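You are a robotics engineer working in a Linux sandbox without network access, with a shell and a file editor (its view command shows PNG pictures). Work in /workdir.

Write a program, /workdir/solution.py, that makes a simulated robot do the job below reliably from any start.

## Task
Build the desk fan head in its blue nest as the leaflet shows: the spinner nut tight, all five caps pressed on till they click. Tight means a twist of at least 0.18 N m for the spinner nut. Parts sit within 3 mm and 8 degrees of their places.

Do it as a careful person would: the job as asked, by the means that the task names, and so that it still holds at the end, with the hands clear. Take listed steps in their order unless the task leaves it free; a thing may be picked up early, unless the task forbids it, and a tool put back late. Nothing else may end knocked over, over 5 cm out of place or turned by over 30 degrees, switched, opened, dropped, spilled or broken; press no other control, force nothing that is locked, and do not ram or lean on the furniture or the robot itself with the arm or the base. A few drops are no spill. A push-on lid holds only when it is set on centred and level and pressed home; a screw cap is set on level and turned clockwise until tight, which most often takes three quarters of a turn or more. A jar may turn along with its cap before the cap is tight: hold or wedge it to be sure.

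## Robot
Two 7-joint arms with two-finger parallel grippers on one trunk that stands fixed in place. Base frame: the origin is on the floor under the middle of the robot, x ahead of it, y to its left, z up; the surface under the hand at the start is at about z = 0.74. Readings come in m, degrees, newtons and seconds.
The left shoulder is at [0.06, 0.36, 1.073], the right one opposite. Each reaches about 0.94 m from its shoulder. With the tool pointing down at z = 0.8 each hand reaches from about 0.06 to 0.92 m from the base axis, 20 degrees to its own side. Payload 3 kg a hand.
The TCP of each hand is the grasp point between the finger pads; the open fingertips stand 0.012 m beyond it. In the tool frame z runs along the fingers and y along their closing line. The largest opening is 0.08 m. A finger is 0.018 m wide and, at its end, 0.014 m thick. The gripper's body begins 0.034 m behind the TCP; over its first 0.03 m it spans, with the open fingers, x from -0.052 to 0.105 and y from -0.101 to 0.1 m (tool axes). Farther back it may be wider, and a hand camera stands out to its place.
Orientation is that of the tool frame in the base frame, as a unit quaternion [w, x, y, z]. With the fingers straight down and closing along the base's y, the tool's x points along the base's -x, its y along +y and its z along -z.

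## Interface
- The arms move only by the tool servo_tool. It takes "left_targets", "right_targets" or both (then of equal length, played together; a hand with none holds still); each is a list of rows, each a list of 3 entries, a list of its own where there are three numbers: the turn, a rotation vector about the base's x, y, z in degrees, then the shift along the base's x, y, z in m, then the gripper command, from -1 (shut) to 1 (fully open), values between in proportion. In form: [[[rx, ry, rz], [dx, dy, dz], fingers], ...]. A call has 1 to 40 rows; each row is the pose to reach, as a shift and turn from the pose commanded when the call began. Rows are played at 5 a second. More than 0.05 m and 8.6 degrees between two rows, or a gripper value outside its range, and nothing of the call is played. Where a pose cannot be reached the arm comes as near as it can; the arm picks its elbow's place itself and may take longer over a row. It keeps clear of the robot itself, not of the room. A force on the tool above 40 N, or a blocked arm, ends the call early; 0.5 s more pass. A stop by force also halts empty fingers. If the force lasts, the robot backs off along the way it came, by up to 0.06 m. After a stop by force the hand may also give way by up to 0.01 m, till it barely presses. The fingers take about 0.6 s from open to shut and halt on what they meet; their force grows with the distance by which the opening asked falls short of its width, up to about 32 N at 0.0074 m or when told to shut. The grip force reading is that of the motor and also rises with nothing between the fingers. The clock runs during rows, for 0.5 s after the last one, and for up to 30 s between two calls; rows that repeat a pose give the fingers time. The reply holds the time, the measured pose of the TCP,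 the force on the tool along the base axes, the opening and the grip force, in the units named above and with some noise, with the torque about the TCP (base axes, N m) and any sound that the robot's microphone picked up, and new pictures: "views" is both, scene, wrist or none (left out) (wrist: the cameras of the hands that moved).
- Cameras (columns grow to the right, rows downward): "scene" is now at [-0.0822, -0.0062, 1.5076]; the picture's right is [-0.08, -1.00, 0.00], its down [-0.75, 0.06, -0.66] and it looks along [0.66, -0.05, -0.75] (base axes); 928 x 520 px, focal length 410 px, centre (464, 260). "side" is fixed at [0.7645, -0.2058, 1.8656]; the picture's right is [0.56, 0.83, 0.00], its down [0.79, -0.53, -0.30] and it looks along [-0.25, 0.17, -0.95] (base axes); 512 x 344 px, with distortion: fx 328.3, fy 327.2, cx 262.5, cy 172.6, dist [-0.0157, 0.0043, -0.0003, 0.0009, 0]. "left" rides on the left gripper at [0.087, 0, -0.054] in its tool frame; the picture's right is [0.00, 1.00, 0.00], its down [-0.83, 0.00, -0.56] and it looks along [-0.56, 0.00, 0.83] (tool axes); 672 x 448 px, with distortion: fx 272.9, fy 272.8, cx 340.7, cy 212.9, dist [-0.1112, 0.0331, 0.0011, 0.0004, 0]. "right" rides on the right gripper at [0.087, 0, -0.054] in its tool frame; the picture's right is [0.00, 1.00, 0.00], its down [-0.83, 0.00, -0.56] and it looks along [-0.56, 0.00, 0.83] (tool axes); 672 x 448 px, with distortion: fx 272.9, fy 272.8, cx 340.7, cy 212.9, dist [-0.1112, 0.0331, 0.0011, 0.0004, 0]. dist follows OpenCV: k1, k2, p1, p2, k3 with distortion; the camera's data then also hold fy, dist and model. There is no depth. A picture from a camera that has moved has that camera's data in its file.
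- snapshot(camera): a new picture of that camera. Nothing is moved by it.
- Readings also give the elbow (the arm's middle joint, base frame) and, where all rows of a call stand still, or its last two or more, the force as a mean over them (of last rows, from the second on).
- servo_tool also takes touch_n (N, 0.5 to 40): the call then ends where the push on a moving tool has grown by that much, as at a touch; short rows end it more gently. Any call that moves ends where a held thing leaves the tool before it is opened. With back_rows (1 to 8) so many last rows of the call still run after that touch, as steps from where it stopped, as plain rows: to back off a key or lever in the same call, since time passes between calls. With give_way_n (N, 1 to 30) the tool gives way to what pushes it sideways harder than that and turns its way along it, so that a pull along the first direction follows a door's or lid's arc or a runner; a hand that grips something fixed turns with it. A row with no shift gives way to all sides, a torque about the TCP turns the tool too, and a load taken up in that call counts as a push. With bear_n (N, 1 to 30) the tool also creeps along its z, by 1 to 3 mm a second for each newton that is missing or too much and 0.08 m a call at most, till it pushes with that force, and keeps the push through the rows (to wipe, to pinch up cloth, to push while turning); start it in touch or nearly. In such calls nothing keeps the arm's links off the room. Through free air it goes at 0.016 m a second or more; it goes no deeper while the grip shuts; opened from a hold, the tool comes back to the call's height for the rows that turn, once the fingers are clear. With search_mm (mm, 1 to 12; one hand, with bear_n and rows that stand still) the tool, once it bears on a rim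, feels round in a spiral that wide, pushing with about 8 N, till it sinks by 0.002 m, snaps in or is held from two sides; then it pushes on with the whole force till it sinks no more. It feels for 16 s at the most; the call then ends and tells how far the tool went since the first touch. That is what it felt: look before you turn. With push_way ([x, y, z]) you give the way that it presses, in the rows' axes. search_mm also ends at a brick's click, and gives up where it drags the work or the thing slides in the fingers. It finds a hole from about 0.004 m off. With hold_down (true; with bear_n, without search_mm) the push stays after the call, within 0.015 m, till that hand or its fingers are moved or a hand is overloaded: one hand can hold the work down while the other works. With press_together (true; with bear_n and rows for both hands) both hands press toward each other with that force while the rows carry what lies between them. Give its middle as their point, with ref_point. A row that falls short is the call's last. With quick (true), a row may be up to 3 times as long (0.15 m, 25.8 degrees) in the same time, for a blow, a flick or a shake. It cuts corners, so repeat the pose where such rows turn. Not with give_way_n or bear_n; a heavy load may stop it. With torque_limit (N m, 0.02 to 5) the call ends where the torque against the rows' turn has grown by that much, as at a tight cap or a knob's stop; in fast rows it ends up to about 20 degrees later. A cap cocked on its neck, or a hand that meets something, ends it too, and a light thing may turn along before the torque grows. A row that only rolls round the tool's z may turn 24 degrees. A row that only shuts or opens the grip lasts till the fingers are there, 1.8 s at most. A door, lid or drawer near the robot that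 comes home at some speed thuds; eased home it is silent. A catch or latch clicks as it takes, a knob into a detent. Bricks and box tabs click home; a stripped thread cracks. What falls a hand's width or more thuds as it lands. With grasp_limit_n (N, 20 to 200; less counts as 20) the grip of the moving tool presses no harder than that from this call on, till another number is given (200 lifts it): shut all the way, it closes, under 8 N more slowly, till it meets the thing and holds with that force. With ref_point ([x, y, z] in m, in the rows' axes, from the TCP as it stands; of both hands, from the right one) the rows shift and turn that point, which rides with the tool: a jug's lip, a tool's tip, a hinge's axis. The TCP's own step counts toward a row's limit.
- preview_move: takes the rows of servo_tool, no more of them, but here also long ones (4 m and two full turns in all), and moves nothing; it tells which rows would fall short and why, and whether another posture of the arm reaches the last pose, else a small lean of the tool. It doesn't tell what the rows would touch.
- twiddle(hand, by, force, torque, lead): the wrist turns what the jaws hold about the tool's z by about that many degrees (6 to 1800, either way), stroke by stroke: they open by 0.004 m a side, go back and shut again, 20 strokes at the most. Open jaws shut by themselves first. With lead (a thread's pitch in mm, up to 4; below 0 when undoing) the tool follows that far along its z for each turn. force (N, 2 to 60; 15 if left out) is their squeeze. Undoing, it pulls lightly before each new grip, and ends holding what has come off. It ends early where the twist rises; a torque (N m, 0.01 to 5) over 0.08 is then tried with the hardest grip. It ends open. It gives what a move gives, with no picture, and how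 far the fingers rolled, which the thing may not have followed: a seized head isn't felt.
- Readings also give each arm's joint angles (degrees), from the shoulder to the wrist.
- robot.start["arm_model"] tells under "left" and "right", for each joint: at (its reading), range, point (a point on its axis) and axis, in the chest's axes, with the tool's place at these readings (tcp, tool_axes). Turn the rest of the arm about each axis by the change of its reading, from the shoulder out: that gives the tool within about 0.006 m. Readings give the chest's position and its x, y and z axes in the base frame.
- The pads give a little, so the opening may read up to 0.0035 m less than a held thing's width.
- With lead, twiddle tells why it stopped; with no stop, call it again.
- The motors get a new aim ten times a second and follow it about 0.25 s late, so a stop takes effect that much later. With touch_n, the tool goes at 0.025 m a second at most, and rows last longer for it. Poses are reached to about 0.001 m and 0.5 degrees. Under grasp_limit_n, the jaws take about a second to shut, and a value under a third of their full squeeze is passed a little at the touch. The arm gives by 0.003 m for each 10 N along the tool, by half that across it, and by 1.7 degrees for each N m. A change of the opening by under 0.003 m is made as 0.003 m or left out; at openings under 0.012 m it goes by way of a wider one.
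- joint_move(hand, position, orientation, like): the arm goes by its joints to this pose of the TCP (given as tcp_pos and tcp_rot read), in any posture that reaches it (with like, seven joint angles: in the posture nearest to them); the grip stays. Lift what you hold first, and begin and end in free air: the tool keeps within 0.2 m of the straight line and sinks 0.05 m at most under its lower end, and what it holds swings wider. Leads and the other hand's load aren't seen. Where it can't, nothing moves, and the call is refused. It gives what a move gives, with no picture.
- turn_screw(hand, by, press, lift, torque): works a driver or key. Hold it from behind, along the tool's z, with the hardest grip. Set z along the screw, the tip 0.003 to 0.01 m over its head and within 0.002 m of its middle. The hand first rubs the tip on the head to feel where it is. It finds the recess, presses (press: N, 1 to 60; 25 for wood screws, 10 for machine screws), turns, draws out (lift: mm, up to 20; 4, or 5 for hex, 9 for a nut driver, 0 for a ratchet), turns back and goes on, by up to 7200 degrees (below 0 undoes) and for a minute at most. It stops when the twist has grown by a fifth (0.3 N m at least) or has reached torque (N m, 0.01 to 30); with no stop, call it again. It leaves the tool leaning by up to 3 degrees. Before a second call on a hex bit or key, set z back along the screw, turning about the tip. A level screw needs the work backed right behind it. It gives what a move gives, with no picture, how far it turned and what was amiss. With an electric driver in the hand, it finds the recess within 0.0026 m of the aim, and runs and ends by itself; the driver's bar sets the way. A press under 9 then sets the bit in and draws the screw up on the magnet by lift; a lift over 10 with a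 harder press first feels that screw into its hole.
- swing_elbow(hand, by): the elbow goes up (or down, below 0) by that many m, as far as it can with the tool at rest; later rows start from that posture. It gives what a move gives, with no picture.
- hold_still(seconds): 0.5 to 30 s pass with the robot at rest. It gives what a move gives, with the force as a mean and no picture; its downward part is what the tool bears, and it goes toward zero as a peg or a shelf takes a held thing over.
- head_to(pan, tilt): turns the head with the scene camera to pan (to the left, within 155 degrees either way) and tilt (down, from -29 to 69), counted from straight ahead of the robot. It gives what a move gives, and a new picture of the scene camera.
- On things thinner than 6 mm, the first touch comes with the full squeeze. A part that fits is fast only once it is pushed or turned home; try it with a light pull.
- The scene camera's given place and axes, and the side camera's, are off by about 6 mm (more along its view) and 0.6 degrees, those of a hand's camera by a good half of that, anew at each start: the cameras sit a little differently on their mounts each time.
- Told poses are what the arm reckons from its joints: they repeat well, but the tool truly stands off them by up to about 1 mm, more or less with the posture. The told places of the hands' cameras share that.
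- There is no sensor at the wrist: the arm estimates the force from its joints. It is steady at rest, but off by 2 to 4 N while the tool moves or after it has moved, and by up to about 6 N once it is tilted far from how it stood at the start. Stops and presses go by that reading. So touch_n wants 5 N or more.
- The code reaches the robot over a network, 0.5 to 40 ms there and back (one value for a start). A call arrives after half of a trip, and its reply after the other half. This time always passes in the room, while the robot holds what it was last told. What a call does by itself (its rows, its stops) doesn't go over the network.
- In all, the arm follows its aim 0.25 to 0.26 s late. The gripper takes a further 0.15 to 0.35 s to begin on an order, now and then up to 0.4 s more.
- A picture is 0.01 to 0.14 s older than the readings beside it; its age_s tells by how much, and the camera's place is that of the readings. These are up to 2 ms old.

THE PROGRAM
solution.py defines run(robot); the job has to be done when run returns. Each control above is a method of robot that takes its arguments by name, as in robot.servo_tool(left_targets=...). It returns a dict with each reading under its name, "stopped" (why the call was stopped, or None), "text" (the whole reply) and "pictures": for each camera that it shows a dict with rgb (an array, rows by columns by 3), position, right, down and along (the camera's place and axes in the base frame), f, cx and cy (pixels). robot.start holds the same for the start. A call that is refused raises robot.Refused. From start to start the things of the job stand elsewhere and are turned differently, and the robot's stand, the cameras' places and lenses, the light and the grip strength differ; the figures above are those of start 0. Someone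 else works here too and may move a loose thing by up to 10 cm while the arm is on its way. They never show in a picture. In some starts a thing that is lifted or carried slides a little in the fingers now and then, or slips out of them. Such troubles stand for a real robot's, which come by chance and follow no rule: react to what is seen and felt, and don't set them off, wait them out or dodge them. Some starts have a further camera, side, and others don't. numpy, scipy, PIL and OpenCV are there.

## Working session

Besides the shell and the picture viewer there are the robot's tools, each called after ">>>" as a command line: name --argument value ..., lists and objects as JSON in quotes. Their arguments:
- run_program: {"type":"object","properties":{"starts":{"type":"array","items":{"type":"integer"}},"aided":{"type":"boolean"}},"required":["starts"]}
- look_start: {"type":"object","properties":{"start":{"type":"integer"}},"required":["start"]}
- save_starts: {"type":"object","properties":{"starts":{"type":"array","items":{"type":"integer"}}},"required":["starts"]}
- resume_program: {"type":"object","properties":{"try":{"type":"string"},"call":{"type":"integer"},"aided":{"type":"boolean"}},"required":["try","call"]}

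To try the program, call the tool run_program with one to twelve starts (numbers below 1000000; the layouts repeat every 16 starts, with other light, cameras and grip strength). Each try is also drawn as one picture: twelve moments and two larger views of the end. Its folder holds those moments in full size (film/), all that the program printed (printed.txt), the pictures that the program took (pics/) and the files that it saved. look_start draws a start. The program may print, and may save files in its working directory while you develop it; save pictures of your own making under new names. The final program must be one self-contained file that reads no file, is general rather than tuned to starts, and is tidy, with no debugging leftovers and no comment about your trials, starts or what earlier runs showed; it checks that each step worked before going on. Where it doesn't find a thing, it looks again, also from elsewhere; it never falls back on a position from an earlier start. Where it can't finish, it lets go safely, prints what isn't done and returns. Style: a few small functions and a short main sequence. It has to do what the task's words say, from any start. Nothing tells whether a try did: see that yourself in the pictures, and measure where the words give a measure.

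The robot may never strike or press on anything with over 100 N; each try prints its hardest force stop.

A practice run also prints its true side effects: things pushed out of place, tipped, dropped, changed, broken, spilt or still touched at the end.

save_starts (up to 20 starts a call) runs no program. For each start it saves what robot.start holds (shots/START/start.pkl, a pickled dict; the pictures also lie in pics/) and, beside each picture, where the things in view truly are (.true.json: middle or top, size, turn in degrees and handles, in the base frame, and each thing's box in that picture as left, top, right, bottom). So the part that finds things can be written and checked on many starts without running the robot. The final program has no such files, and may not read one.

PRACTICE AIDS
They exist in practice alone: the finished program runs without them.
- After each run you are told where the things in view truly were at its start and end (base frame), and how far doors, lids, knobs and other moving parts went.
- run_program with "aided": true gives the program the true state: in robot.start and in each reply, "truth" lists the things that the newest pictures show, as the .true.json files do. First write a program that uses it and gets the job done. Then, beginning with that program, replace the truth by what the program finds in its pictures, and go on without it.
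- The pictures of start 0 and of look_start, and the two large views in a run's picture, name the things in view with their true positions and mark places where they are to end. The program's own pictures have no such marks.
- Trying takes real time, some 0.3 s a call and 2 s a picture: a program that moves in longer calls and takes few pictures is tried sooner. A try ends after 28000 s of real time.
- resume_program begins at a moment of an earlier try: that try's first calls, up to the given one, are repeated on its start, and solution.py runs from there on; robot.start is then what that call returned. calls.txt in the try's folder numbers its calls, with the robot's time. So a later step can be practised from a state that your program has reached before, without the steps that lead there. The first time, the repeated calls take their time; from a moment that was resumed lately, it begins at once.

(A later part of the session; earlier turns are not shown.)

```bash
cd /workdir && ls && wc -l src/* && cat src/80_move* src/85_handle* src/90_main*
```

```text
build.sh
exp
log.txt
pics
runs
shots
solution.py
src
start0
tmp
tools
    21 src/00_head.py
    69 src/10_geometry.py
   135 src/20_arm.py
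    46 src/30_view.py
   107 src/40_shapes.py
    96 src/50_fit.py
    56 src/52_search.py
    38 src/55_calibrate.py
   156 src/60_parts.py
   269 src/70_find.py
   181 src/74_grips.py
   206 src/76_plan.py
    37 src/78_bench.py
   227 src/80_move.py
   251 src/85_handle.py
   102 src/90_main.py
  1997 total


# ---------------------------------------------------------------- moving about

def expect(condition, trouble):
    if not condition:
        raise Failed(trouble)


def check_load(arm):
    """Makes sure that the fingers still have their part."""
    if arm.load and arm.width < 0.5 * arm.load.width:
        kind, arm.load = arm.load.kind, None
        raise Failed(f"the {kind} has slipped out of the fingers")


def arrive(arm, target):
    check_load(arm)
    distance, angle = apart(arm.tool, target)
    expect(distance < 4 * MM and angle < 3, f"the {arm.side} hand did not get where it was to go")


def held_up(arm, target):
    """Whether the hand, in a few small steps down toward the target, gets no further."""
    for _ in range(3):
        if arm.aim[2, 3] < target[2, 3] + 0.5 * MM:
            return True
        arm.line(aloft(target, arm.aim[2, 3] - 1.5 * MM), 0.008)
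        if arm.tool[2, 3] > arm.aim[2, 3] + 1.2 * MM:
            arm.line(arm.tool)
            return True
    return False


def lower(arm, target, speed=0.025, touch=10):
    """Feels its way down to the target, on past stops that were no touch; tells how far above the target it ends."""
    for _ in range(20):
        if arm.line(target, speed, rest=1, touch_n=touch) or held_up(arm, target):
            break
    return arm.tool[2, 3] - target[2, 3]


def passable(bench, arm, start, end, joints):
    """Whether hand and load can go straight from one pose, which these joints are near to, to another."""
    count = int(max(5, apart(start, end)[0] / (10 * MM)))
    tools, points = np.array([between(start, end, share) for share in np.linspace(0, 1, count + 1)[1:]]), bench.cloud()
    if arm.load and cKDTree(points).query(carry(tools, arm.load.cloud()[::3]))[0].min() < 6 * MM:
        return False
    joints, reached = arm.chain.solve(tools, joints)
    points = skyline(points)
    return (reached.all() and wrist_room(arm.chain, joints, points).min() > 10 * MM
            and min(room(tool, arm.width, arm.width, points) for tool in tools) > 4 * MM)


def way_inward(bench, arm, tool, joints):
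    """The poses by which a load that is near the bench's edge is taken further in, low enough not to bounce off if it falls."""
    if not arm.load:
        return []
    low, high = bench.area.T
    step = np.clip(tool[:2, 3], low + 0.19, high - (0, 0.19)) - tool[:2, 3]
    for height, share in itertools.product((65, 100, 135), (1, 0.6)) if np.linalg.norm(step) > 50 * MM else ():
        start = shift(z=max(TABLE + height * MM - carry(tool, arm.load.cloud())[:, 2].min(), 0)) @ tool
        end = shift(*step * share) @ start
        if passable(bench, arm, start, end, joints) and passable(bench, arm, end, aloft(end), joints) and not arm.refusals(aloft(end)):
            return [start, end]
    return []


def rise(bench, arm):
    """Takes the hand up into the free air, drawing its load out from under the fan first."""
    if arm.tool[2, 3] > TRAVEL - 10 * MM:
        return
    free = arm.line(shift(z=15 * MM) @ arm.aim, 0.04)
    check_load(arm)
    if arm.load and not free:
        bench.loose.append(let_go(arm))
        raise Failed(f"the {bench.loose[-1].kind} is caught on something")
    for back in bench.built("back") if arm.load else ():
        points = carry(arm.tool, arm.load.cloud()) - back.frame[:3, 3]
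        overlap = 104 * MM - np.linalg.norm(points[points[:, 2] < 55 * MM, :2], axis=1).min(initial=1)
        if overlap > 0 and np.linalg.norm(points[:, :2].mean(0)) > 60 * MM:
            arm.line(shift(*unit(points[:, :2].mean(0)) * overlap) @ arm.aim, 0.025, touch_n=10)
    for tool in way_inward(bench, arm, arm.aim, arm.joints):
        arm.line(tool, 0.1)
        arrive(arm, tool)
    arm.line(aloft(arm.aim), 0.15)
    check_load(arm)


def park(bench, arm):
    tool = shift(0.3, np.copysign(0.6, arm.chain.shoulder[1]), 1.05) @ downward()
    if apart(arm.tool, tool)[0] > 10 * MM:
        rise(bench, arm)
        arm.swing(tool, arm.chain.solve(tool)[0])


def travel(bench, arm, target, joints):
    """Brings the hand down to the target from above."""
    for other in bench.arms:
        if other is not arm:
            park(bench, other)
    rise(bench, arm)
    outer, inner = way_inward(bench, arm, target, joints) or (target, target)
    arm.swing(aloft(inner), arm.chain.solve(aloft(inner), joints)[0])
    arrive(arm, aloft(inner))
    if inner[2, 3] < TRAVEL:
        arm.line(aloft(inner, TABLE + 0.19), 0.1)
        lower(arm, inner)
        arrive(arm, inner)
    if inner is not target:
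        arm.line(outer, 0.06)
        arrive(arm, outer)
        lower(arm, target)
        arrive(arm, target)


def look_round(bench, arm):
    """Views from both sides of where the hand hovers, and last from there."""
    hover, views = arm.aim, []
    across = hover[:3, 1]
    along = unit(np.cross(across, (0, 0, -1)))
    for side in (-1, 1):
        steps = [(-60, 40), (-35, 30), (0, 40), (40, 40), (-50 * side, 0), (-25 * side, -20)]
        places = (shift(*(x * along + side * y * across) * MM + (0, 0, z * MM)) @ hover for x, y in steps for z in (10, 40))
        place = next((place for place in places if passable(bench, arm, hover, place, arm.joints)), None)
        if place is not None:
            arm.line(place, 0.12, rest=1)
            views.append(arm.look())
            arm.line(hover, 0.12, rest=1)
    arrive(arm, hover)
    return views + [arm.look()]


# ---------------------------------------------------------------- surveying the bench

def calibrate(bench, arm):
    """Finds out how the camera sits on the hand."""
    for x in (0.4, 0.46, 0.52):
        tool = shift(x, np.copysign(0.9 - x, arm.chain.shoulder[1]), 1.05) @ downward()
        arm.swing(tool, arm.chain.solve(tool)[0])
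        views = []
        for width in (0.02, 0.05, 0.08):
            arm.open(width, 6)
            views.append(arm.look())
        mount, agreement = mount_from_fingers(views)
        log('mount', arm.side, show(mount), round(agreement, 2))  # dev
        if agreement > 0.7:
            arm.mount = mount
            break
    park(bench, arm)


def scan(bench, arm):
    """Views from above of this arm's side of the bench, with the bench's top made a neutral grey."""
    row, views = (0.38, 0.12) if arm.side == "left" else (-0.54, -0.32, -0.1), []
    for x, y, lean in [(0.52, y, -20) for y in row] + [(0.78, y, -34) for y in row[::-1]]:
        x, y = np.array([x, y]) + bench.random.uniform(-0.03, 0.03, 2) * (bench.setbacks > 0)
        tools = [shift(x - back, y, 1.02) @ downward(180 + yaw, lean) for back in (0, 0.05) for yaw in (0, -15, 15, -30, 30)]
        joints, reached = arm.chain.solve(tools)
        if reached.any():
            travel(bench, arm, tools[reached.argmax()], joints[reached.argmax()])
            views.append(arm.look())
    places = np.stack([*np.meshgrid(np.linspace(0.55, 0.85, 20), np.linspace(-0.5, 0.35, 50)), np.full((50, 20), TABLE)], -1)
    gains = 128 / np.median(np.concatenate([sample(view.rgb, view.project(places))[view.inside(view.project(places))] for view in views]), 0)
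    arm.gains = arm.gains * gains
    for view in views:
        view.rgb *= gains
    return views


def inspect(bench, place):
    """Views of a place from as close above it as a hand gets."""
    tools = [shift(*place + (0, 0, height * MM)) @ downward(yaw, -15) for height in (50, 70, 100, 130) for yaw in range(0, 360, 30)]
    costs, joints = zip(*(rate(arm, tools, [Grip(None, None, 0, 80 * MM)] * len(tools), bench.cloud() + (0, 0, 15 * MM)) for arm in bench.arms))
    costs = np.array(costs) + [50 * tool[2, 3] for tool in tools]
    side, best = np.unravel_index(costs.argmin(), costs.shape)
    if np.isinf(costs.min()):
        return []
    rise(bench, bench.arms[side])
    bench.arms[side].open(80 * MM)
    travel(bench, bench.arms[side], tools[best], joints[side][best])
    return look_round(bench, bench.arms[side])


def track_down(bench, kind, views):
    """Looks closely at the spots, anywhere on the bench or the fan, that have a lost part's colour; gives the part, or None."""
    for spot in colour_spots(kind, views, bench.area + (0.015, -0.015), bench.things(), 3):
        close = inspect(bench, spot)
        middles = colour_spots(kind, close, spot[:2, None] + (-0.025, 0.025), bench.things(), 1) if close else []
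        places = [middle + step for middle in middles for step in (0, *circle(5 * MM, 0, 4), *circle(10 * MM, 0, 8))]
        fits = [identify(Thing(kind, shift(*place - MIDDLES[kind])), close, bench.things()) for place in places]
        frame, agreement = max(fits, key=lambda entry: entry[1], default=(None, 0))
        log('  tracked', kind, fits and show(frame), round(agreement, 2), len(close)); fits and keep('see', kind, close, frame)  # dev
        if agreement > 0.5:
            return Thing(kind, frame)
    return None


def find_part(bench, kind, views, area):
    """One more part of this kind, wherever it has got to; a small one may stay lost for now, and then this gives None."""
    things = bench.things()
    if kind in SMALL_PARTS:
        return find(kind, views, area, things, 0.52) or track_down(bench, kind, views) or find(kind, views, area, things)
    thing = find(kind, views, area, things) if kind == "back" else find(kind, views, area, things, 0.52) or find_askew(kind, views, area, things)
    expect(thing, f"the {kind} is not to be seen")
    return bench.lifted.at(thing.frame) if kind == "back" else thing


def survey(bench):
    """Looks the whole bench over and finds its fixtures and all parts that are not yet on the fan."""
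    views = [view for arm in bench.arms for view in scan(bench, arm)]
    keep('survey', views)  # dev
    if not bench.fixtures:
        back = find("back", views, ((0.4, 1.0), (-0.5, 0.4)), [])
        expect(back, "the fan's back is not to be seen")
        back.frame[2, 3] = TABLE
        bench.fixtures, bench.fan, bench.area = [Thing("nest", back.frame)], [back], bench_area(views, back)
    bench.fixtures, bench.loose = bench.built("nest"), [thing for thing in bench.loose if thing.on_fan()]
    area = bench.area + (-0.01, 0.01)
    behind = ((bench.fixtures[0].frame[0, 3] + 0.12, 1.3), area[1])
    for kind in ("leaflet", "rack"):
        bench.fixtures += filter(None, [find(kind, views, behind if kind == "leaflet" else area, bench.things())])
    expect(bench.built("rack"), "the blades' rack is not to be seen")
    for kind in ("back", "ring", "guard", *SMALL_PARTS):
        for _ in range(COUNTS[kind] - sum(part.kind == kind for thing in bench.things() for part in thing.parts())):
            bench.loose += filter(None, [find_part(bench, kind, views, area)])
    log('survey', [(t.kind, mm(t.frame[:3, 3], 0)) for t in bench.things()])  # dev


# ---------------------------------------------------------------- handling parts

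def fit_load(arm, view, guesses, freedom):
    """Fits the part in the hand to a view, starting from each of the guesses; tells how well the view agrees."""
    kind = arm.load.kind  # dev
    frame, agreement = locate([view], arm.load.shape, view.tool @ guesses, freedom, pivot=view.tool, reaches=(5, 3, 2, 2))
    if arm.load.kind == "back":
        turned = [frame @ turn("z", yaw) for yaw in sorted(range(-45, 45, 3), key=abs)]
        frame, agreement = locate([view], studs_shape(), turned, (0.3, 0.3, 0.3, 0.1, 0.1, 3))
    log('  load', kind, show(inverse(arm.load.frame) @ inverse(view.tool) @ frame), round(agreement, 2), 'w', mm(arm.width), 'tcp', show(inverse(frame) @ view.tool)); keep('load', kind, [view], frame)  # dev
    arm.load.frame = inverse(view.tool) @ frame
    return agreement


def find_load(arm, view):
    """Finds the part in the hand again, which may have slid in the fingers or, held by one side, sagged."""
    sags = (0, -3, 3, -6, 6) if arm.load.kind == "ring" else (0,)
    changes = itertools.product((0, -10, 10, -20, 20, -30, 30), (0, -4, 4), sags, (0, 3, 6, 9, -3))
    guesses = np.array([shift(x * MM, 0, z * MM) @ turn("y", pitch) @ turn("x", sag) @ arm.load.frame for pitch, x, sag, z in changes])
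    return fit_load(arm, view, guesses[:150], (1, 0.3, 0.7, 0.5, 2, 0.5) if len(sags) == 1 else (1, 0.5, 1, 3, 2, 0.5))


def find_root(arm):
    """Finds a blade in fingers that have just shut on the sides of its root, and so turned it square to them and shifted it."""
    view, held = arm.look(), arm.load.frame
    axis = np.cross(held[:3, 1], (0, np.sign(held[1, 1]), 0))
    square = turn(axis, np.degrees(np.arcsin(np.linalg.norm(axis)))) @ held
    root = view.tool @ pose(carry(held, BLADE_ROOT) * (1, 0, 1), square[:3, :3])
    frames = np.array([shift(*root[:2, 0] * x * MM) @ root @ turn("y", pitch) @ shift(*-BLADE_ROOT)
                       for x in range(-10, 23, 2) for pitch in range(-24, 25, 4)])
    frames[:, 2, 3] += np.maximum(TABLE - carry(frames, CLOUDS["blade"])[..., 2].min(1), 0)
    scores = Patch(view, view.tool[:3, 3], ORANGE, view.screens, 1.9 * MM).score(CLOUDS["blade"], frames)
    fit_load(arm, view, inverse(view.tool) @ frames[np.argsort(-scores)[:5]], (3, 0.3, 1, 0.7, 4, 0.7))


def close_up(bench, way):
    """Hovers over the thing to be taken and measures it, and the parts round it, from close by."""
    arm, thing, tool = way.arm, way.thing, way.frame @ way.grip.tool
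    arm.open(way.grip.opening, 1)
    travel(bench, arm, shift(z=45 * MM) @ tool, way.joints)
    views = look_round(bench, arm)
    frame, agreement = identify(thing, views, bench.things())
    latest = refine(thing.at(frame), views[-1:], bench.things(without=thing))[1]
    log('  see', thing.kind, show(inverse(thing.frame) @ frame), round(agreement, 2), round(latest, 2), len(views), show(frame)); keep('see', thing.kind, views, frame)  # dev
    if min(agreement, 1.5 * latest) < 0.35:
        bench.loose.remove(thing)
        raise Failed(f"the {thing.kind} is not where it was")
    thing.frame = frame
    for other in bench.loose:
        if other is not thing and np.linalg.norm(other.middle() - tool[:3, 3]) < 0.07:
            frame, agreement = refine(other, views, bench.things())
            log('    near', other.kind, show(inverse(other.frame) @ frame), round(agreement, 2))  # dev
            other.frame = frame if agreement > 0.45 else other.frame


def reach_for(bench, way):
    """Lowers the open fingers round the thing."""
    arm, tool = way.arm, way.frame @ way.grip.tool
    arm.open(way.grip.opening, 3)
    hover = shift(z=45 * MM) @ tool
    if apart(arm.aim, hover)[1] < 20:
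        arm.line(hover, 0.05)
    else:
        travel(bench, arm, hover, way.joints)
    expect(lower(arm, tool, touch=7) < 2.5 * MM, f"the fingers met something beside the {way.thing.kind}")


def shut_on(arm, thing, widths, firmly=True):
    """Shuts the fingers gently on a thing, and then perhaps firmly; if they end between these widths, it is the arm's load."""
    height = arm.tool[2, 3]
    for rows, force in ((9, 20), (4, 200))[:1 + firmly]:
        smooth = arm.open(0, rows, grasp_limit_n=force)
        (force > 20 or not firmly or not widths[0] < arm.width < widths[1]) and log('  shut', mm(arm.width), mm(widths))  # dev
        expect(smooth and arm.tool[2, 3] < height + 3 * MM and widths[0] < arm.width < widths[1], f"the fingers did not get hold of the {thing.kind}")
    arm.load = thing.at(inverse(arm.tool) @ thing.frame)
    arm.load.width = arm.width


def stand_up(arm, blade):
    """Shuts the fingers on a lying blade's root, which stands it on its peg, and then takes hold of it higher up."""
    shut_on(arm, blade, ROOT_WIDTHS, firmly=False)
    arm.load = None
    arm.open(arm.width + 3.2 * MM)
    arm.line(shift(z=9.5 * MM) @ arm.aim, 0.02, rest=1)
    shut_on(arm, blade, ROOT_WIDTHS)
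    find_root(arm)


def grasp(arm, thing, grip):
    """Takes hold of the part between the open fingers and works out how it sits in them."""
    if grip.upends:
        stand_up(arm, thing)
    elif grip.held is None:
        shut_on(arm, thing, (0.4 * grip.width, grip.opening), firmly=False)
        if thing.kind == "blade" and ROOT_WIDTHS[0] < arm.width < ROOT_WIDTHS[1] and abs(arm.load.frame[1, 0]) < 0.3:
            find_root(arm)
    else:
        shut_on(arm, thing, grip.width + np.array([-2.5, 2]) * MM)
        arm.load.frame = shift(y=-carry(arm.load.frame, grip.held[:3, 3])[1]) @ arm.load.frame


def take(bench, way):
    """Picks a thing up."""
    arm = way.arm
    reach_for(bench, way)
    grasp(arm, way.thing.at(way.frame), way.grip)
    bench.loose.remove(way.thing)
    rise(bench, arm)
    if way.grip.held is not None:
        find_load(arm, arm.look())


def let_go(arm, gap=5 * MM):
    """Opens the fingers just enough and draws them up off the part; gives the part where it was let go."""
    thing = arm.load.at(arm.tool @ arm.load.frame)
    arm.open(arm.load.width + gap, 5)
    arm.load = None
    arm.line(shift(z=12 * MM) @ arm.aim, 0.03)
    arm.line(shift(z=30 * MM) @ arm.aim, 0.08, rest=1)
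    arm.aim = arm.tool
    return thing


def put_down(bench, arm):
    """Sets the part in the hand on a free spot of the bench and sees how it has come to lie."""
    tool, joints = resting_pose(bench, arm)
    log('PUT', arm.load.kind, show(tool))  # dev
    travel(bench, arm, shift(z=50 * MM) @ tool, joints)
    short = lower(arm, shift(z=-1 * MM) @ tool, touch=6)
    log('  short', mm(short))  # dev
    expect(short < (12 if arm.load.kind == "blade" else 6) * MM, f"the spot for the {arm.load.kind} is not free")
    thing = let_go(arm, 10 * MM)
    bench.loose.append(thing)
    views, middle = look_round(bench, arm), thing.middle()
    frame, agreement = (refine if thing.kind == "blade" else identify)(thing, views, bench.things())
    found = thing.at(frame) if agreement > 0.7 or thing.members else find(thing.kind, views, middle[:2, None] + (-0.06, 0.06), bench.things(without=thing))
    keep('put', thing.kind, views, found.frame if found else thing.frame)  # dev
    expect(found, f"the {thing.kind} is not where it was put")
    log('  lies', show(found.frame), 'let go at', show(thing.frame), round(thing.face_up(), 2), round(found.face_up(), 2))  # dev
    thing.frame = found.frame


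def line_up(bench, arm, goal):
    """Brings the part in the hand over the handiest of the goal's seats and measures both; gives that seat."""
    kind, base = arm.load.kind, goal.base
    costs, joints = rate_seats(arm, goal, [Grip(None, inverse(arm.load.frame), arm.width, 0)], bench.cloud())
    best = (costs[0] + bench.whims(len(goal.seats))).argmin()
    expect(np.isfinite(costs[0, best]), f"the {kind} cannot be set in as it is held")
    seat = goal.seats[best]
    travel(bench, arm, shift(z=hover_height(kind, base.frame @ seat)) @ base.frame @ seat @ inverse(arm.load.frame), joints[0, best])
    views, shape = look_round(bench, arm), base.shape.round_about(seat[:3, 3])
    expect(find_load(arm, views[-1]) > 0.33, f"the {kind} is not as it was in the fingers")
    others = [(thing.shape, thing.frame) for thing in bench.things(without=base)
              if thing.kind != "nest" and np.linalg.norm(thing.middle() - arm.tool[:3, 3]) < 0.2]
    sightings = [(view, shape, view.screens + others + [(arm.load.bulk, view.tool @ arm.load.frame)] * (kind != "guard")) for view in views]
    guesses = [base.frame] + [shift(*step) @ base.frame for step in circle(3.5 * MM, 0, 6)]
    freedom = (2, 2, 1, 0, 0, {"hub": 3, "guard": 0.3}.get(base.kind, 1))
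    frame, agreement = best_fit(sightings, guesses, freedom, pivot=base.frame @ shift(*seat[:3, 3]))
    log('  base', base.kind, show(inverse(base.frame) @ frame), round(agreement, 2), len(views), round(costs[0, best], 1)); keep('base', base.kind, views, frame)  # dev
    expect(agreement > 0.42, f"the {base.kind} is not where it was")
    bench.adjust(base, frame)
    return frame @ seat


def sink(arm, seat, drop):
    """Lowers the part in the hand until it is no more than drop above its seat, feeling round for the hole if need be."""
    tool = shift(z=drop) @ seat @ inverse(arm.load.frame)
    arm.line(aloft(tool, arm.aim[2, 3]), 0.02, rest=1)
    short = lower(arm, shift(z=-1.5 * MM) @ tool, 0.01, 6) - 1.5 * MM
    log('  sink', mm(short), mm((arm.tool - tool)[:2, 3]))  # dev
    if short > 3.5 * MM:
        arm.play([arm.aim] * 2, bear_n=8, search_mm=3.5, push_way=[0, 0, -1])
        x, y, z = (arm.tool - tool)[:3, 3]
        expect(np.hypot(x, y) < 6 * MM and z > -drop - 6 * MM, f"the {arm.load.kind} has gone past its seat")
        short = lower(arm, shift(x, y, -1.5 * MM) @ tool, 0.01, 6) - 1.5 * MM
        log('  searched', mm(short), mm((arm.tool - tool)[:2, 3]))  # dev
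    check_load(arm)
    expect(short < 3.5 * MM, f"the {arm.load.kind} does not go in")


def pressing_pose(cap, attitude):
    """The shut fingers' tips on a cap. Leaning ones would cock it toward the hand, so they press on its far rim."""
    tip = np.array([np.clip(-60 * attitude[2, 0], -11.5, 11.5), 0, 11.5]) * MM
    return shift(*carry(cap.frame, (0, 0, CLOUDS[cap.kind][:, 2].max())) - carry(attitude, tip)) @ attitude


def press_home(bench, arm, cap):
    """Presses a cap that stands on its seat, squarely if the arm can, harder and harder until it snaps home."""
    hover = arm.aim
    arm.open(0, 5)
    tool = pressing_pose(cap, downward(heading(hover) + 180))
    if not passable(bench, arm, hover, shift(z=10 * MM) @ tool, arm.joints):
        tool = pressing_pose(cap, hover)
    arm.line(shift(z=15 * MM) @ tool, 0.03, rest=1)
    if lower(arm, shift(z=-4 * MM) @ tool, 0.015, 6) > 0.5 * MM:
        for force in (15, 22, 28, 30):
            if not arm.snapped:
                arm.play([arm.aim] * 8, bear_n=force, push_way=[0, 0, -1])
    log('  click', arm.snapped, mm(arm.tool[2, 3] - TABLE))  # dev
    arm.line(shift(z=22 * MM) @ arm.aim, 0.05, rest=1)
    arm.aim = arm.tool
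    arm.open(PARTS[cap.kind].width * MM + 5 * MM)
    arm.line(hover, 0.03, rest=1)


def tighten(arm):
    """Turns the nut down its thread until it is tight."""
    for _ in range(8):
        arm.call(arm.robot.twiddle, hand=arm.side, by=720, force=30, torque=0.3, lead=1.25)
        if "rose to the torque asked for" in arm.text:
            log('  tight', mm((arm.tool @ arm.load.frame)[2, 3] - TABLE))  # dev
            return True
    return False


def find_seated(bench, arm, thing, seat):
    """The thing that the hand has just left on this seat, as it is seen to sit there."""
    kind = thing.kind  # dev
    others = [(other.shape, other.frame) for other in bench.things() if np.linalg.norm(other.middle() - seat[:3, 3]) < 0.12]
    guesses = [shift(z=height * MM) @ seat for height in (0, 4, 8, 12)]
    for again in (False, True):
        views = look_round(bench, arm) if again else [arm.look()]
        frame, agreement = locate(views, thing.shape, guesses, (1, 1, 1, 2, 2, 2), others)
        log('  seated', kind, show(inverse(seat) @ frame), round(agreement, 2)); keep('seated', kind, views, frame)  # dev
        if agreement > 0.45 and sits(frame, seat):
            break
    expect(agreement > 0.3 or thing.members, f"the {thing.kind} is not on its seat")
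    return thing.at(frame)


def sits(frame, seat):
    offset = inverse(seat) @ frame
    return np.linalg.norm(offset[:3, 3]) < 2.8 * MM and tilt(offset) < 7


def set_in(bench, arm, goal):
    """Puts the part in the hand into one of the goal's seats and makes it fast; unless it then sits there, it stays loose."""
    kind, arm.snapped = arm.load.kind, False
    seat = line_up(bench, arm, goal)
    sink(arm, seat, goal.drop)
    fast = kind != "nut" or tighten(arm)
    thing = find_seated(bench, arm, let_go(arm), seat)
    if kind.endswith("cap") and not arm.snapped:
        press_home(bench, arm, thing)
        fast, thing = arm.snapped, find_seated(bench, arm, thing, seat)
    if fast and sits(thing.frame, seat) and goal.base.kind != "rack":
        bench.fan += thing.at(seat).parts()
    else:
        bench.loose.append(thing)


# ---------------------------------------------------------------- the job

def move(bench, way, grips, goal):
    """Takes a thing and puts it into the goal, or aside, unless a close look shows that it cannot be taken like that."""
    log('TAKE', way.thing.kind, way.arm.side, round(way.cost, 1), getattr(grips, '__name__', ''), goal and goal.base.kind, show(way.frame @ way.grip.tool))  # dev
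    close_up(bench, way)
    if way := best_way(bench, way.thing, grips(way.thing), goal, like=way):
        take(bench, way)
        if goal:
            set_in(bench, way.arm, goal)
        else:
            put_down(bench, way.arm)


def lift_out(bench):
    """Takes the fan, as far as it is built, out of its nest and stands it on the bench."""
    bench.lifted = joined(bench.fan)
    bench.fan, bench.loose = [], bench.loose + [bench.lifted]
    move(bench, *choose(bench, clearing_moves(bench, [bench.lifted]), "back"))


def buried(bench):
    """Whether the part that is wanted next, if it is on the bench at all, lies under the fan."""
    kind = missing(bench)[0]
    wanted = [thing for thing in bench.loose if thing.kind == kind]
    return kind in SMALL_PARTS and all(not thing.on_fan() and apart(thing.frame, bench.fan[0].frame)[0] < 0.13 for thing in wanted)


def clear_surroundings(bench):
    """Moves aside what the fan would put out of reach; where even the bare back is in the way, it is lifted out for that."""
    for _ in range(10):
        things = stranded(bench) if len(bench.fan) < 2 else []
        if not things:
            return
        ways = [best_way(bench, thing, any_grips(thing)) for thing in things]
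        if bench.fan and not all(way and way.cost < AWKWARD for way in ways):
            lift_out(bench)
        else:
            move(bench, *choose(bench, clearing_moves(bench, things), things[0].kind))


def missing(bench):
    return [kind for kind, count in COUNTS.items() for _ in range(count - len(bench.built(kind)))]


def empty_hands(bench):
    for arm in bench.arms:
        if arm.load:
            put_down(bench, arm)
        elif arm.fingers == -1:
            arm.open(arm.width + 10 * MM)


def stand_back(bench):
    empty_hands(bench)
    for arm in bench.arms:
        park(bench, arm)


def get_ready(bench):
    stand_back(bench)
    for arm in bench.arms:
        calibrate(bench, arm)


def build(bench):
    """Goes on with the job from however things are."""
    empty_hands(bench)
    survey(bench)
    if bench.setbacks % 5 == 2 and buried(bench):
        lift_out(bench)
        survey(bench)
    clear_surroundings(bench)
    moves = 0
    while wanted := missing(bench):
        expect(moves < 10, f"no {wanted[0]} gets onto the fan")
        move(bench, *choose(bench, building_moves(bench, wanted[0]), wanted[0]))
        moves += 1
        if len(bench.fan) > bench.progress:
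            bench.progress, bench.setbacks, moves = len(bench.fan), 0, 0


def persist(bench, step, tries):
    """Carries out a step, starting it over after each trouble, until so many tries in a row have got no further."""
    bench.setbacks = 0
    while bench.setbacks < tries:
        try:
            return step(bench)
        except Failed as trouble:
            print(trouble)
            log('FAILED', trouble)  # dev
            bench.setbacks += 1


def run(robot):
    bench = Bench(robot)
    persist(bench, get_ready, 3)
    persist(bench, build, 14)
    persist(bench, stand_back, 5)
    print("not done: " + ", ".join(missing(bench)) if missing(bench) else "the fan head is built")
```

```bash
cd /workdir && cat src/70_find* src/78_bench*
```

```text
# ---------------------------------------------------------------- finding things

def band(x, y, inner, outer):
    return (np.hypot(x, y) >= inner) & (np.hypot(x, y) < outer)


def lugs(x, y, radius):
    return band(np.abs(x) - STUDS[0, 0], np.abs(y) - STUDS[0, 1], 0, radius)


def rim_sign(x, y):
    return band(x, y, 80, 85) | lugs(x, y, 7), band(x, y, 88, 95) & ~lugs(x, y, 11)


def hub_sign(x, y):
    holes = band(x, y, 0, 5) | band(x, y, 16, 22) & (np.abs(wrap(np.degrees(np.arctan2(y, x)), 60)) < 13)
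    return holes, band(x, y, 0, 25) & ~holes


def rack_sign(x, y):
    plate = (np.abs(x) < 35) & (np.abs(y) < 168)
    return plate, (np.abs(x) < 60) & (np.abs(y) < 193) & ~plate


def leaflet_sign(x, y):
    sheet = (np.abs(x - 12) < 12) & (np.abs(y) < 212)
    return sheet, (np.abs(x + 3) < 27) & (np.abs(y) < 240) & ~sheet


def round_sign(hole, radius):
    return lambda x, y: (band(x, y, hole + 0.5 * bool(hole), radius), band(x, y, 0, hole - 1) | band(x, y, radius + 5, radius + 8))


# For each kind as seen from above: its colour, the height (mm) at which it shows, a function that gives the areas with and
# without that colour, the grid's cell (mm) and the turns to try.
SIGNS = {
    "back": (dark, 72, rim_sign, 2, range(-45, 45, 3)),
    "leaflet": (cream, 4, leaflet_sign, 4, range(-30, 31, 2)),
    "rack": (cream, 10, rack_sign, 3, range(-90, 90, 3)),
    "ring": (YELLOW, 28, rim_sign, 2, range(-45, 45, 3)),
    "guard": (dark, 3, rim_sign, 2, range(-45, 45, 3)),
    "disc": (ORANGE, 9, round_sign(4.6, 24), 1.5, [0]),
    "hub": (dark, 12, hub_sign, 1.5, range(-30, 30, 6)),
    "nut": (dark, 14, round_sign(0, 14), 1.5, [0]),
    "spacer": (white, 9, round_sign(6, 12), 1.5, [0]),
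    "centre cap": (YELLOW, 9, round_sign(0, 17), 1.5, [0]),
    "stud cap": (RED, 12, round_sign(0, 7), 1.5, [0]),
    "blade": (ORANGE, 12, lambda x, y: (band(x, y, 0, 20), None), 3, [0]),
}


def shade(view, screens, grow=7):
    """1 where any of these shapes is in the picture, else 0."""
    mask = np.zeros(view.rgb.shape[:2], np.float32)
    for shape, frame in screens:
        mask[silhouette(view, shape, frame)] = 1
    return cv2.dilate(mask, np.ones((grow, grow)))


def screens_of(things, kinds):
    return [(thing.bulk, thing.frame) for thing in things if thing.kind in kinds]


def raised(things):
    """The shapes of the things that stand high enough to hide the bench behind them."""
    return [(thing.bulk, thing.frame) for thing in things if thing.kind == "back" or thing.on_fan()]


def top_view(views, area, height, cell, things=(), blank=()):
    """The area as seen from straight above, sharp at that height, with the bench at grey 128: places, colours and cover.

    The blank shapes and what no view shows come out as plain bench.
    """
    ticks = [np.arange(low, high, cell * MM) for low, high in area]
    places = np.stack([*np.meshgrid(*ticks, indexing="ij"), np.full([len(axis) for axis in ticks], TABLE + height * MM)], -1)
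    colours, cover = 128e-12, 1e-12
    for view in views:
        pixels = view.project(places)
        free = (1 - shade(view, view.screens + screens_of(things, ["leaflet"]))) * (1 - 0.999 * shade(view, raised(things) + screens_of(things, ["guard"])))
        weight = unit(view.camera[:3, 3] - places)[..., 2] ** 14 * view.inside(pixels, 2) * sample(free, pixels)
        if (weight > 1e-4).any():
            picture = sample(view.rgb, pixels)
            picture *= 128 / np.median(picture[weight > 1e-4][:, 1])
            picture += (128 - picture) * sample(shade(view, blank, 5), pixels)[..., None]
            colours, cover = colours + picture * weight[..., None], cover + weight
    return places, np.broadcast_to(colours / np.expand_dims(cover, -1), places.shape), cover


def candidates(kind, views, area, things, count):
    """The likeliest poses of a kind of thing in the area, with their scores, away from the known things."""
    colour, height, sign, cell, yaws = SIGNS[kind]
    wider = np.array(area) + np.array([-1, 1]) * (0.1 if len(yaws) > 10 else 0.03)
    places, picture, _ = top_view(views, wider, height, cell, things, raised(things) + screens_of(things, ["disc", "blade"] * (kind == "blade")))
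    ticks = np.arange(-(252 // cell), 252 // cell + 1) * cell
    grid = np.stack([*np.meshgrid(ticks, ticks, indexing="ij"), np.zeros((len(ticks),) * 2)], -1)
    scores, shown = [], np.float32(colour(picture))
    for yaw in yaws:
        on, off = sign(*np.moveaxis(carry(turn("z", -yaw), grid), -1, 0)[:2])
        kernel = on / on.sum() - (0 if off is None else off / off.sum())
        trim = int(min(np.flatnonzero(kernel.any(axis))[0] for axis in (0, 1))) - 1
        scores.append(cv2.filter2D(shown, -1, kernel[trim:-trim, trim:-trim], borderType=cv2.BORDER_CONSTANT))
    best = np.max(scores, 0)
    allowed = ((places[..., :2] >= np.array(area)[:, 0]) & (places[..., :2] <= np.array(area)[:, 1])).all(-1)
    peaks = np.argwhere(allowed & (best > 0.08) & (best == cv2.dilate(best, np.ones((11, 11)))))
    low = cloud_of(thing for thing in things if kind in SMALL_PARTS[:-1] or thing.kind == "leaflet")
    low = low[low[:, 2] < TABLE + 45 * MM, :2]
    peaks = [(i, j) for i, j in sorted(peaks.tolist(), key=lambda peak: -best[tuple(peak)])[:60]
             if np.linalg.norm(low - places[i, j, :2], axis=1).min() > 5 * MM][:count]
    return [(shift(*places[i, j, :2], TABLE) @ turn("z", yaws[np.argmax([score[i, j] for score in scores])]), best[i, j]) for i, j in peaks]


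def best_views(views, place, things=(), count=3):
    """The views that show this place most steeply and freely."""
    around = place + circle(20 * MM, 0, 6)

    def worth(view):
        eye, seen = view.camera[:3, 3], view.inside(view.project(around), 6)
        for shape, frame in view.screens + screens_of(things, ["back", "leaflet"]):
            seen &= ~shape.hides(carry(inverse(frame), eye), carry(inverse(frame), around))
        return (seen.mean() + 0.05 * view.inside(view.project(place))) * unit(eye - place)[2] ** 2

    ranked = sorted(((worth(view), index) for index, view in enumerate(views)), reverse=True)[:count]
    return [views[index] for value, index in ranked if value > 0.3 * ranked[0][0]]


def refine(thing, views, things):
    """Fits a thing to the views; gives its pose and how well they agree."""
    freedom = {"blade": (3, 3, 3, 6, 6, 6), "rack": (3, 3, 1, 0, 0, 1), "back": (4, 4, 5, 0, 0, 3)}
    freedom, pivot = freedom.get(thing.kind, (4, 4, 0.7, 0, 0, 3 * (len(SIGNS[thing.kind][4]) > 1))), thing.frame
    if thing.kind not in ("blade", "rack", "back") and (tilt(thing.frame) > 3 or abs(thing.frame[2, 3] - TABLE) > 2 * MM):
        freedom, pivot = (4, 4, 4, 10, 10, 10), shift(*thing.middle())
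    near = [other for other in things if other is not thing and (other.kind == "rack" or np.linalg.norm(other.middle() - thing.middle()) < 0.08)]
    return locate(best_views(views, thing.middle(), things), thing.shape, [thing.frame], freedom, screens_of(near, set(SHAPES) - {"back"}), pivot=pivot)


def search_blade(views, middle, things):
    """The pose in which a blade near this place covers the most orange."""
    points = CLOUDS["blade"]
    patches = [Patch(view, middle, ORANGE, view.screens + screens_of(things, ["rack"]), ignore=shade(view, screens_of(things, ["blade", "disc"]), 3))
               for view in best_views(views, middle, things)]
    resting = [turn("z", yaw) @ rest for yaw in range(0, 360, 15) for rest in (LYING, np.eye(4))]
    seeds = np.concatenate([resting * 4, poses(np.zeros((1200, 3)), Rotation.random(1200, 0).as_rotvec(degrees=True))]) @ shift(*-MIDDLES["blade"])
    random = np.random.default_rng(0)
    seeds[:, :2, 3] += middle[:2] + random.normal(size=(len(seeds), 2)) * 4 * MM
    seeds[:, 2, 3] += max(TABLE, middle[2] - 20 * MM) - carry(seeds, points[::9])[..., 2].min(1) + (random.random(len(seeds)) < 0.35) * 10 * MM

    def score(frames):
        sunk = np.maximum(TABLE - carry(frames, points[::9])[..., 2].min(1) - MM, 0) / MM
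        return sum(patch.score(points, frames) for patch in patches) / max(len(patches), 1) - 30 * sunk

    return evolve(score, seeds, MIDDLES["blade"], np.array([3, 3, 3, 10, 10, 10]))[0]


def contrast(view, colour, blank):
    """How much more each pixel has of a colour than its surroundings, leaving out fine wires and the blank shapes."""
    shown = cv2.morphologyEx(np.float32(colour(view.rgb)), cv2.MORPH_OPEN, np.ones((3, 3)))
    fine, coarse, around = (cv2.GaussianBlur(shown, (0, 0), size) for size in (1, 4, 20))
    return (fine + coarse - 2 * around) * (1 - shade(view, view.screens + blank, 3))


def search_rim(kind, views, middle, things, count=12000):
    """The pose, however askew, in which the ring or the guard round about this place lies most fully on its colour."""
    points, random = SHAPES[kind].scatter(9 * MM), np.random.default_rng(0)
    blank = [(thing.shape, thing.frame) for thing in things if thing.kind in ("back", "leaflet") and kind == "guard"]
    pictures = {view: contrast(view, SIGNS[kind][0], blank) for view in best_views(views, middle, things, 4)}
    seeds = poses(middle + random.normal(size=(count, 3)) * random.uniform(0.01, 0.09, (count, 1)), random.normal(size=(count, 3)) * (22, 22, 0))
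    seeds = seeds @ poses(np.zeros((count, 3)), random.random((count, 1)) * (0, 0, 90))
    seeds[:, 2, 3] += TABLE + np.maximum(random.uniform(-0.06, 0.115, count), 0) - carry(seeds, points[::3])[..., 2].min(1)

    def score(frames):
        pixels = {view: view.project(carry(frames, points)) for view in pictures}
        return sum((sample(picture, pixels[view]) * view.inside(pixels[view])).mean(1) for view, picture in pictures.items())

    return evolve(score, seeds, MIDDLES[kind], np.array([6, 6, 8, 6, 6, 12]), rounds=20, size=1500)[0]


def tumbled(kind, middle):
    """Poses of a round part in all sorts of attitudes about this middle."""
    attitudes = [turn("z", yaw) for yaw in (0, 15, 30, 45)[:4 if kind == "hub" else 1]]
    attitudes += [turn("z", yaw) @ turn("y", pitch) for pitch, step in ((40, 60), (90, 30), (140, 60), (180, 360))[:4 if kind in HOLES else 2]
                  for yaw in range(0, 360, step)]
    return shift(*middle) @ attitudes @ shift(*-MIDDLES[kind])


def hole_evidence(kind, frame, views):
    """Above 0 if the views that face them show a part's holes where this pose has them, below 0 if they do not."""
    if kind not in HOLES:
        return 0
    facing = [view for view in views if unit(carry(inverse(frame), view.camera[:3, 3])) @ HOLES[kind].side_a[0] > 0.4]
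    return locate(facing, HOLES[kind], [frame], (0.3,) * 6, reaches=(2,))[1] - 0.4 if facing else 0


def identify(thing, views, things):
    """Like refine, for a thing that may have tumbled into another attitude."""
    fits = [refine(thing, views, things)]
    if thing.kind not in SMALL_PARTS or thing.kind == "blade" and fits[0][1] > 0.55:
        return fits[0]
    middle, others = thing.at(fits[0][0]).middle(), [other for other in things if other is not thing]
    guesses = [search_blade(views, middle, others)] if thing.kind == "blade" else tumbled(thing.kind, middle)
    fits += [refine(thing.at(guess), views, others) for guess in guesses]
    views = best_views(views, middle, things)
    worths = [agreement + 0.5 * hole_evidence(thing.kind, frame, views) for frame, agreement in fits]
    log('     ', 0, [(round(tilt(f)), round(float(a), 2), round(float(w), 2)) for (f, a), w in zip(fits, worths) if w > max(worths) - 0.15])  # dev
    return fits[np.argmax(worths)] if max(worths) > worths[0] + 0.07 else fits[0]


def blob_strength(view, colour, radius, blank, places):
    """How much each place looks like the middle of a blob of this colour and size, leaving out the blank shapes."""
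    shown, pixels = np.float32(colour(view.rgb) * (1 - shade(view, view.screens + blank, 5))), view.project(places)
    size, inside = radius * view.focal[0] / (view.camera[2, 3] - np.median(places[:, 2])), view.inside(pixels)
    shown, steps = cv2.GaussianBlur(shown, (0, 0), 0.7 * size), np.round(circle(2.3 * size, 0, 16)[:8, :2]).astype(int)
    blobs = shown - np.max([np.roll(shown, step, (0, 1)) + np.roll(shown, -step, (0, 1)) for step in steps], 0) / 2
    columns, rows = (np.round(pixels) * inside[:, None]).astype(int).T
    return 1.6 * blobs[rows, columns] * inside


def colour_spots(kind, views, area, things, count):
    """The places on the bench or on the known things at which several views show this kind's colour."""
    colour, radius = SIGNS[kind][0], CLOUDS[kind][:, 1].max()
    floor = np.stack(np.meshgrid(*(np.arange(low, high, 3 * MM) for low, high in area), [TABLE]), -1).reshape(-1, 3)
    places = np.r_[floor, cloud_of(thing for thing in things if thing.kind != "leaflet")] + (0, 0, MIDDLES[kind][2])
    places = places[((places[:, :2] >= np.array(area)[:, 0]) & (places[:, :2] <= np.array(area)[:, 1])).all(1)]
    alike = ["leaflet"] + ["rack", "back"] * (colour is white) + [other for other, sign in SIGNS.items() if sign[0] is colour]
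    blank = [(part.bulk if colour is dark else part.shape, part.frame) for thing in things for part in thing.parts() if part.kind in alike]
    scores, spots = np.sort([blob_strength(view, colour, radius, blank, places) for view in views], 0)[-3:].mean(0), []
    while len(spots) < count and scores.max() > 0.1:
        spots.append(places[scores.argmax()])
        log('   spot', kind, mm(spots[-1]), round(scores.max(), 2))  # dev
        scores[np.linalg.norm(places - spots[-1], axis=1) < 1.5 * radius] = 0
    return spots


def find(kind, views, area, things, least=0.35):
    """One more thing of this kind on the bench, besides the known things, that agrees at least so well with the views, or None."""
    found = []
    for frame, score in candidates(kind, views, area, things, 4):
        if kind == "leaflet":
            return Thing(kind, frame) if score > 0.3 else None
        if kind == "blade":
            frame = search_blade(views, frame[:3, 3] + (0, 0, 12 * MM), things)
        for guess in [frame] + [frame @ turn("z", 180)] * (kind == "rack") + [frame @ shift(z=-8.5 * MM)] * (kind == "back"):
            fitted, agreement = refine(Thing(kind, guess), views, things)
            log('   cand', kind, show(fitted), round(score, 2), round(agreement, 2))  # dev
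            found += [(agreement + score, Thing(kind, fitted))] * int(agreement > least and agreement + score > 2 * least)
        if found and (kind == "blade" or score > 0.5 and agreement > 0.6):
            break
    return max(found, key=lambda entry: entry[0])[1] if found else None


def find_askew(kind, views, area, things):
    """The ring or the guard where it has come to lie on or against something, or None."""
    places = [frame for frame, _ in candidates(kind, views, area, things, 2)] + [thing.frame for thing in things if thing.kind == "back"]
    fits = [refine(Thing(kind, search_rim(kind, views, place[:3, 3] + (0, 0, 0.1), things)), views, things) for place in places]
    frame, agreement = max(fits, key=lambda entry: entry[1])
    log('  askew', kind, show(frame), round(agreement, 2)); keep('see', kind, best_views(views, frame[:3, 3]), frame)  # dev
    return Thing(kind, frame) if agreement > 0.38 else None


def bench_area(views, back):
    """The limits in x and y of the grey top round the fan."""
    centre = back.frame[:2, 3]
    places, picture, cover = top_view(views, ((centre[0] - 0.4, centre[0] + 0.2), (centre[1] - 0.8, centre[1] + 0.8)), 0, 5)
    picture = cv2.blur(picture, (3, 3))
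    tint = np.abs(2 * picture[..., 1] - picture[..., 0] - picture[..., 2]) / (picture[..., 1] + 1)
    grey = np.where((tint < 0.045) & (picture[..., 1] > 85), 1.0, -1.0) * (cover > 1e-6)
    rows, columns = np.cumsum(grey[:, 70:-70].mean(1)), np.cumsum(grey[50:].mean(0))
    return np.array([(places[rows[:60].argmin(), 0, 0], centre[0] + 0.3), places[0, [columns[:130].argmin(), 190 + columns[190:].argmax()], 1]])


# ---------------------------------------------------------------- the bench

class Bench:
    """The arms and all that is known about the bench: its fixtures, the fan as far as it is built, and the loose parts.

    lifted is the fan, as one thing, as it was last taken out of its nest.
    """

    def __init__(self, robot):
        self.arms = [Arm(robot, side) for side in ("left", "right")]
        self.fixtures, self.fan, self.loose, self.lifted, self.area = [], [], [], None, None
        self.progress, self.setbacks, self.random = 0, 0, np.random.default_rng(0)

    def built(self, kind):
        return [thing for thing in self.fixtures + self.fan if thing.kind == kind]

    def things(self, without=None):
        return [thing for thing in self.fixtures + self.fan + self.loose if thing is not without]

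    def cloud(self, without=None):
        return cloud_of(self.things(without))

    def margin(self, places):
        """How far places are from the nearest edge."""
        return np.minimum(places[..., :2] - self.area[:, 0], self.area[:, 1] - places[..., :2]).min(-1)

    def adjust(self, base, frame):
        """Corrects where a thing is, along with what has been built on it."""
        change = frame @ inverse(base.frame)
        for thing in self.fan[self.fan.index(base):] if base in self.fan else [base]:
            thing.frame = change @ thing.frame

    def whims(self, count):
        """Random costs that make a new try differ from one that failed."""
        return self.random.random(count) * 0.7 * min(self.setbacks, 4)
```

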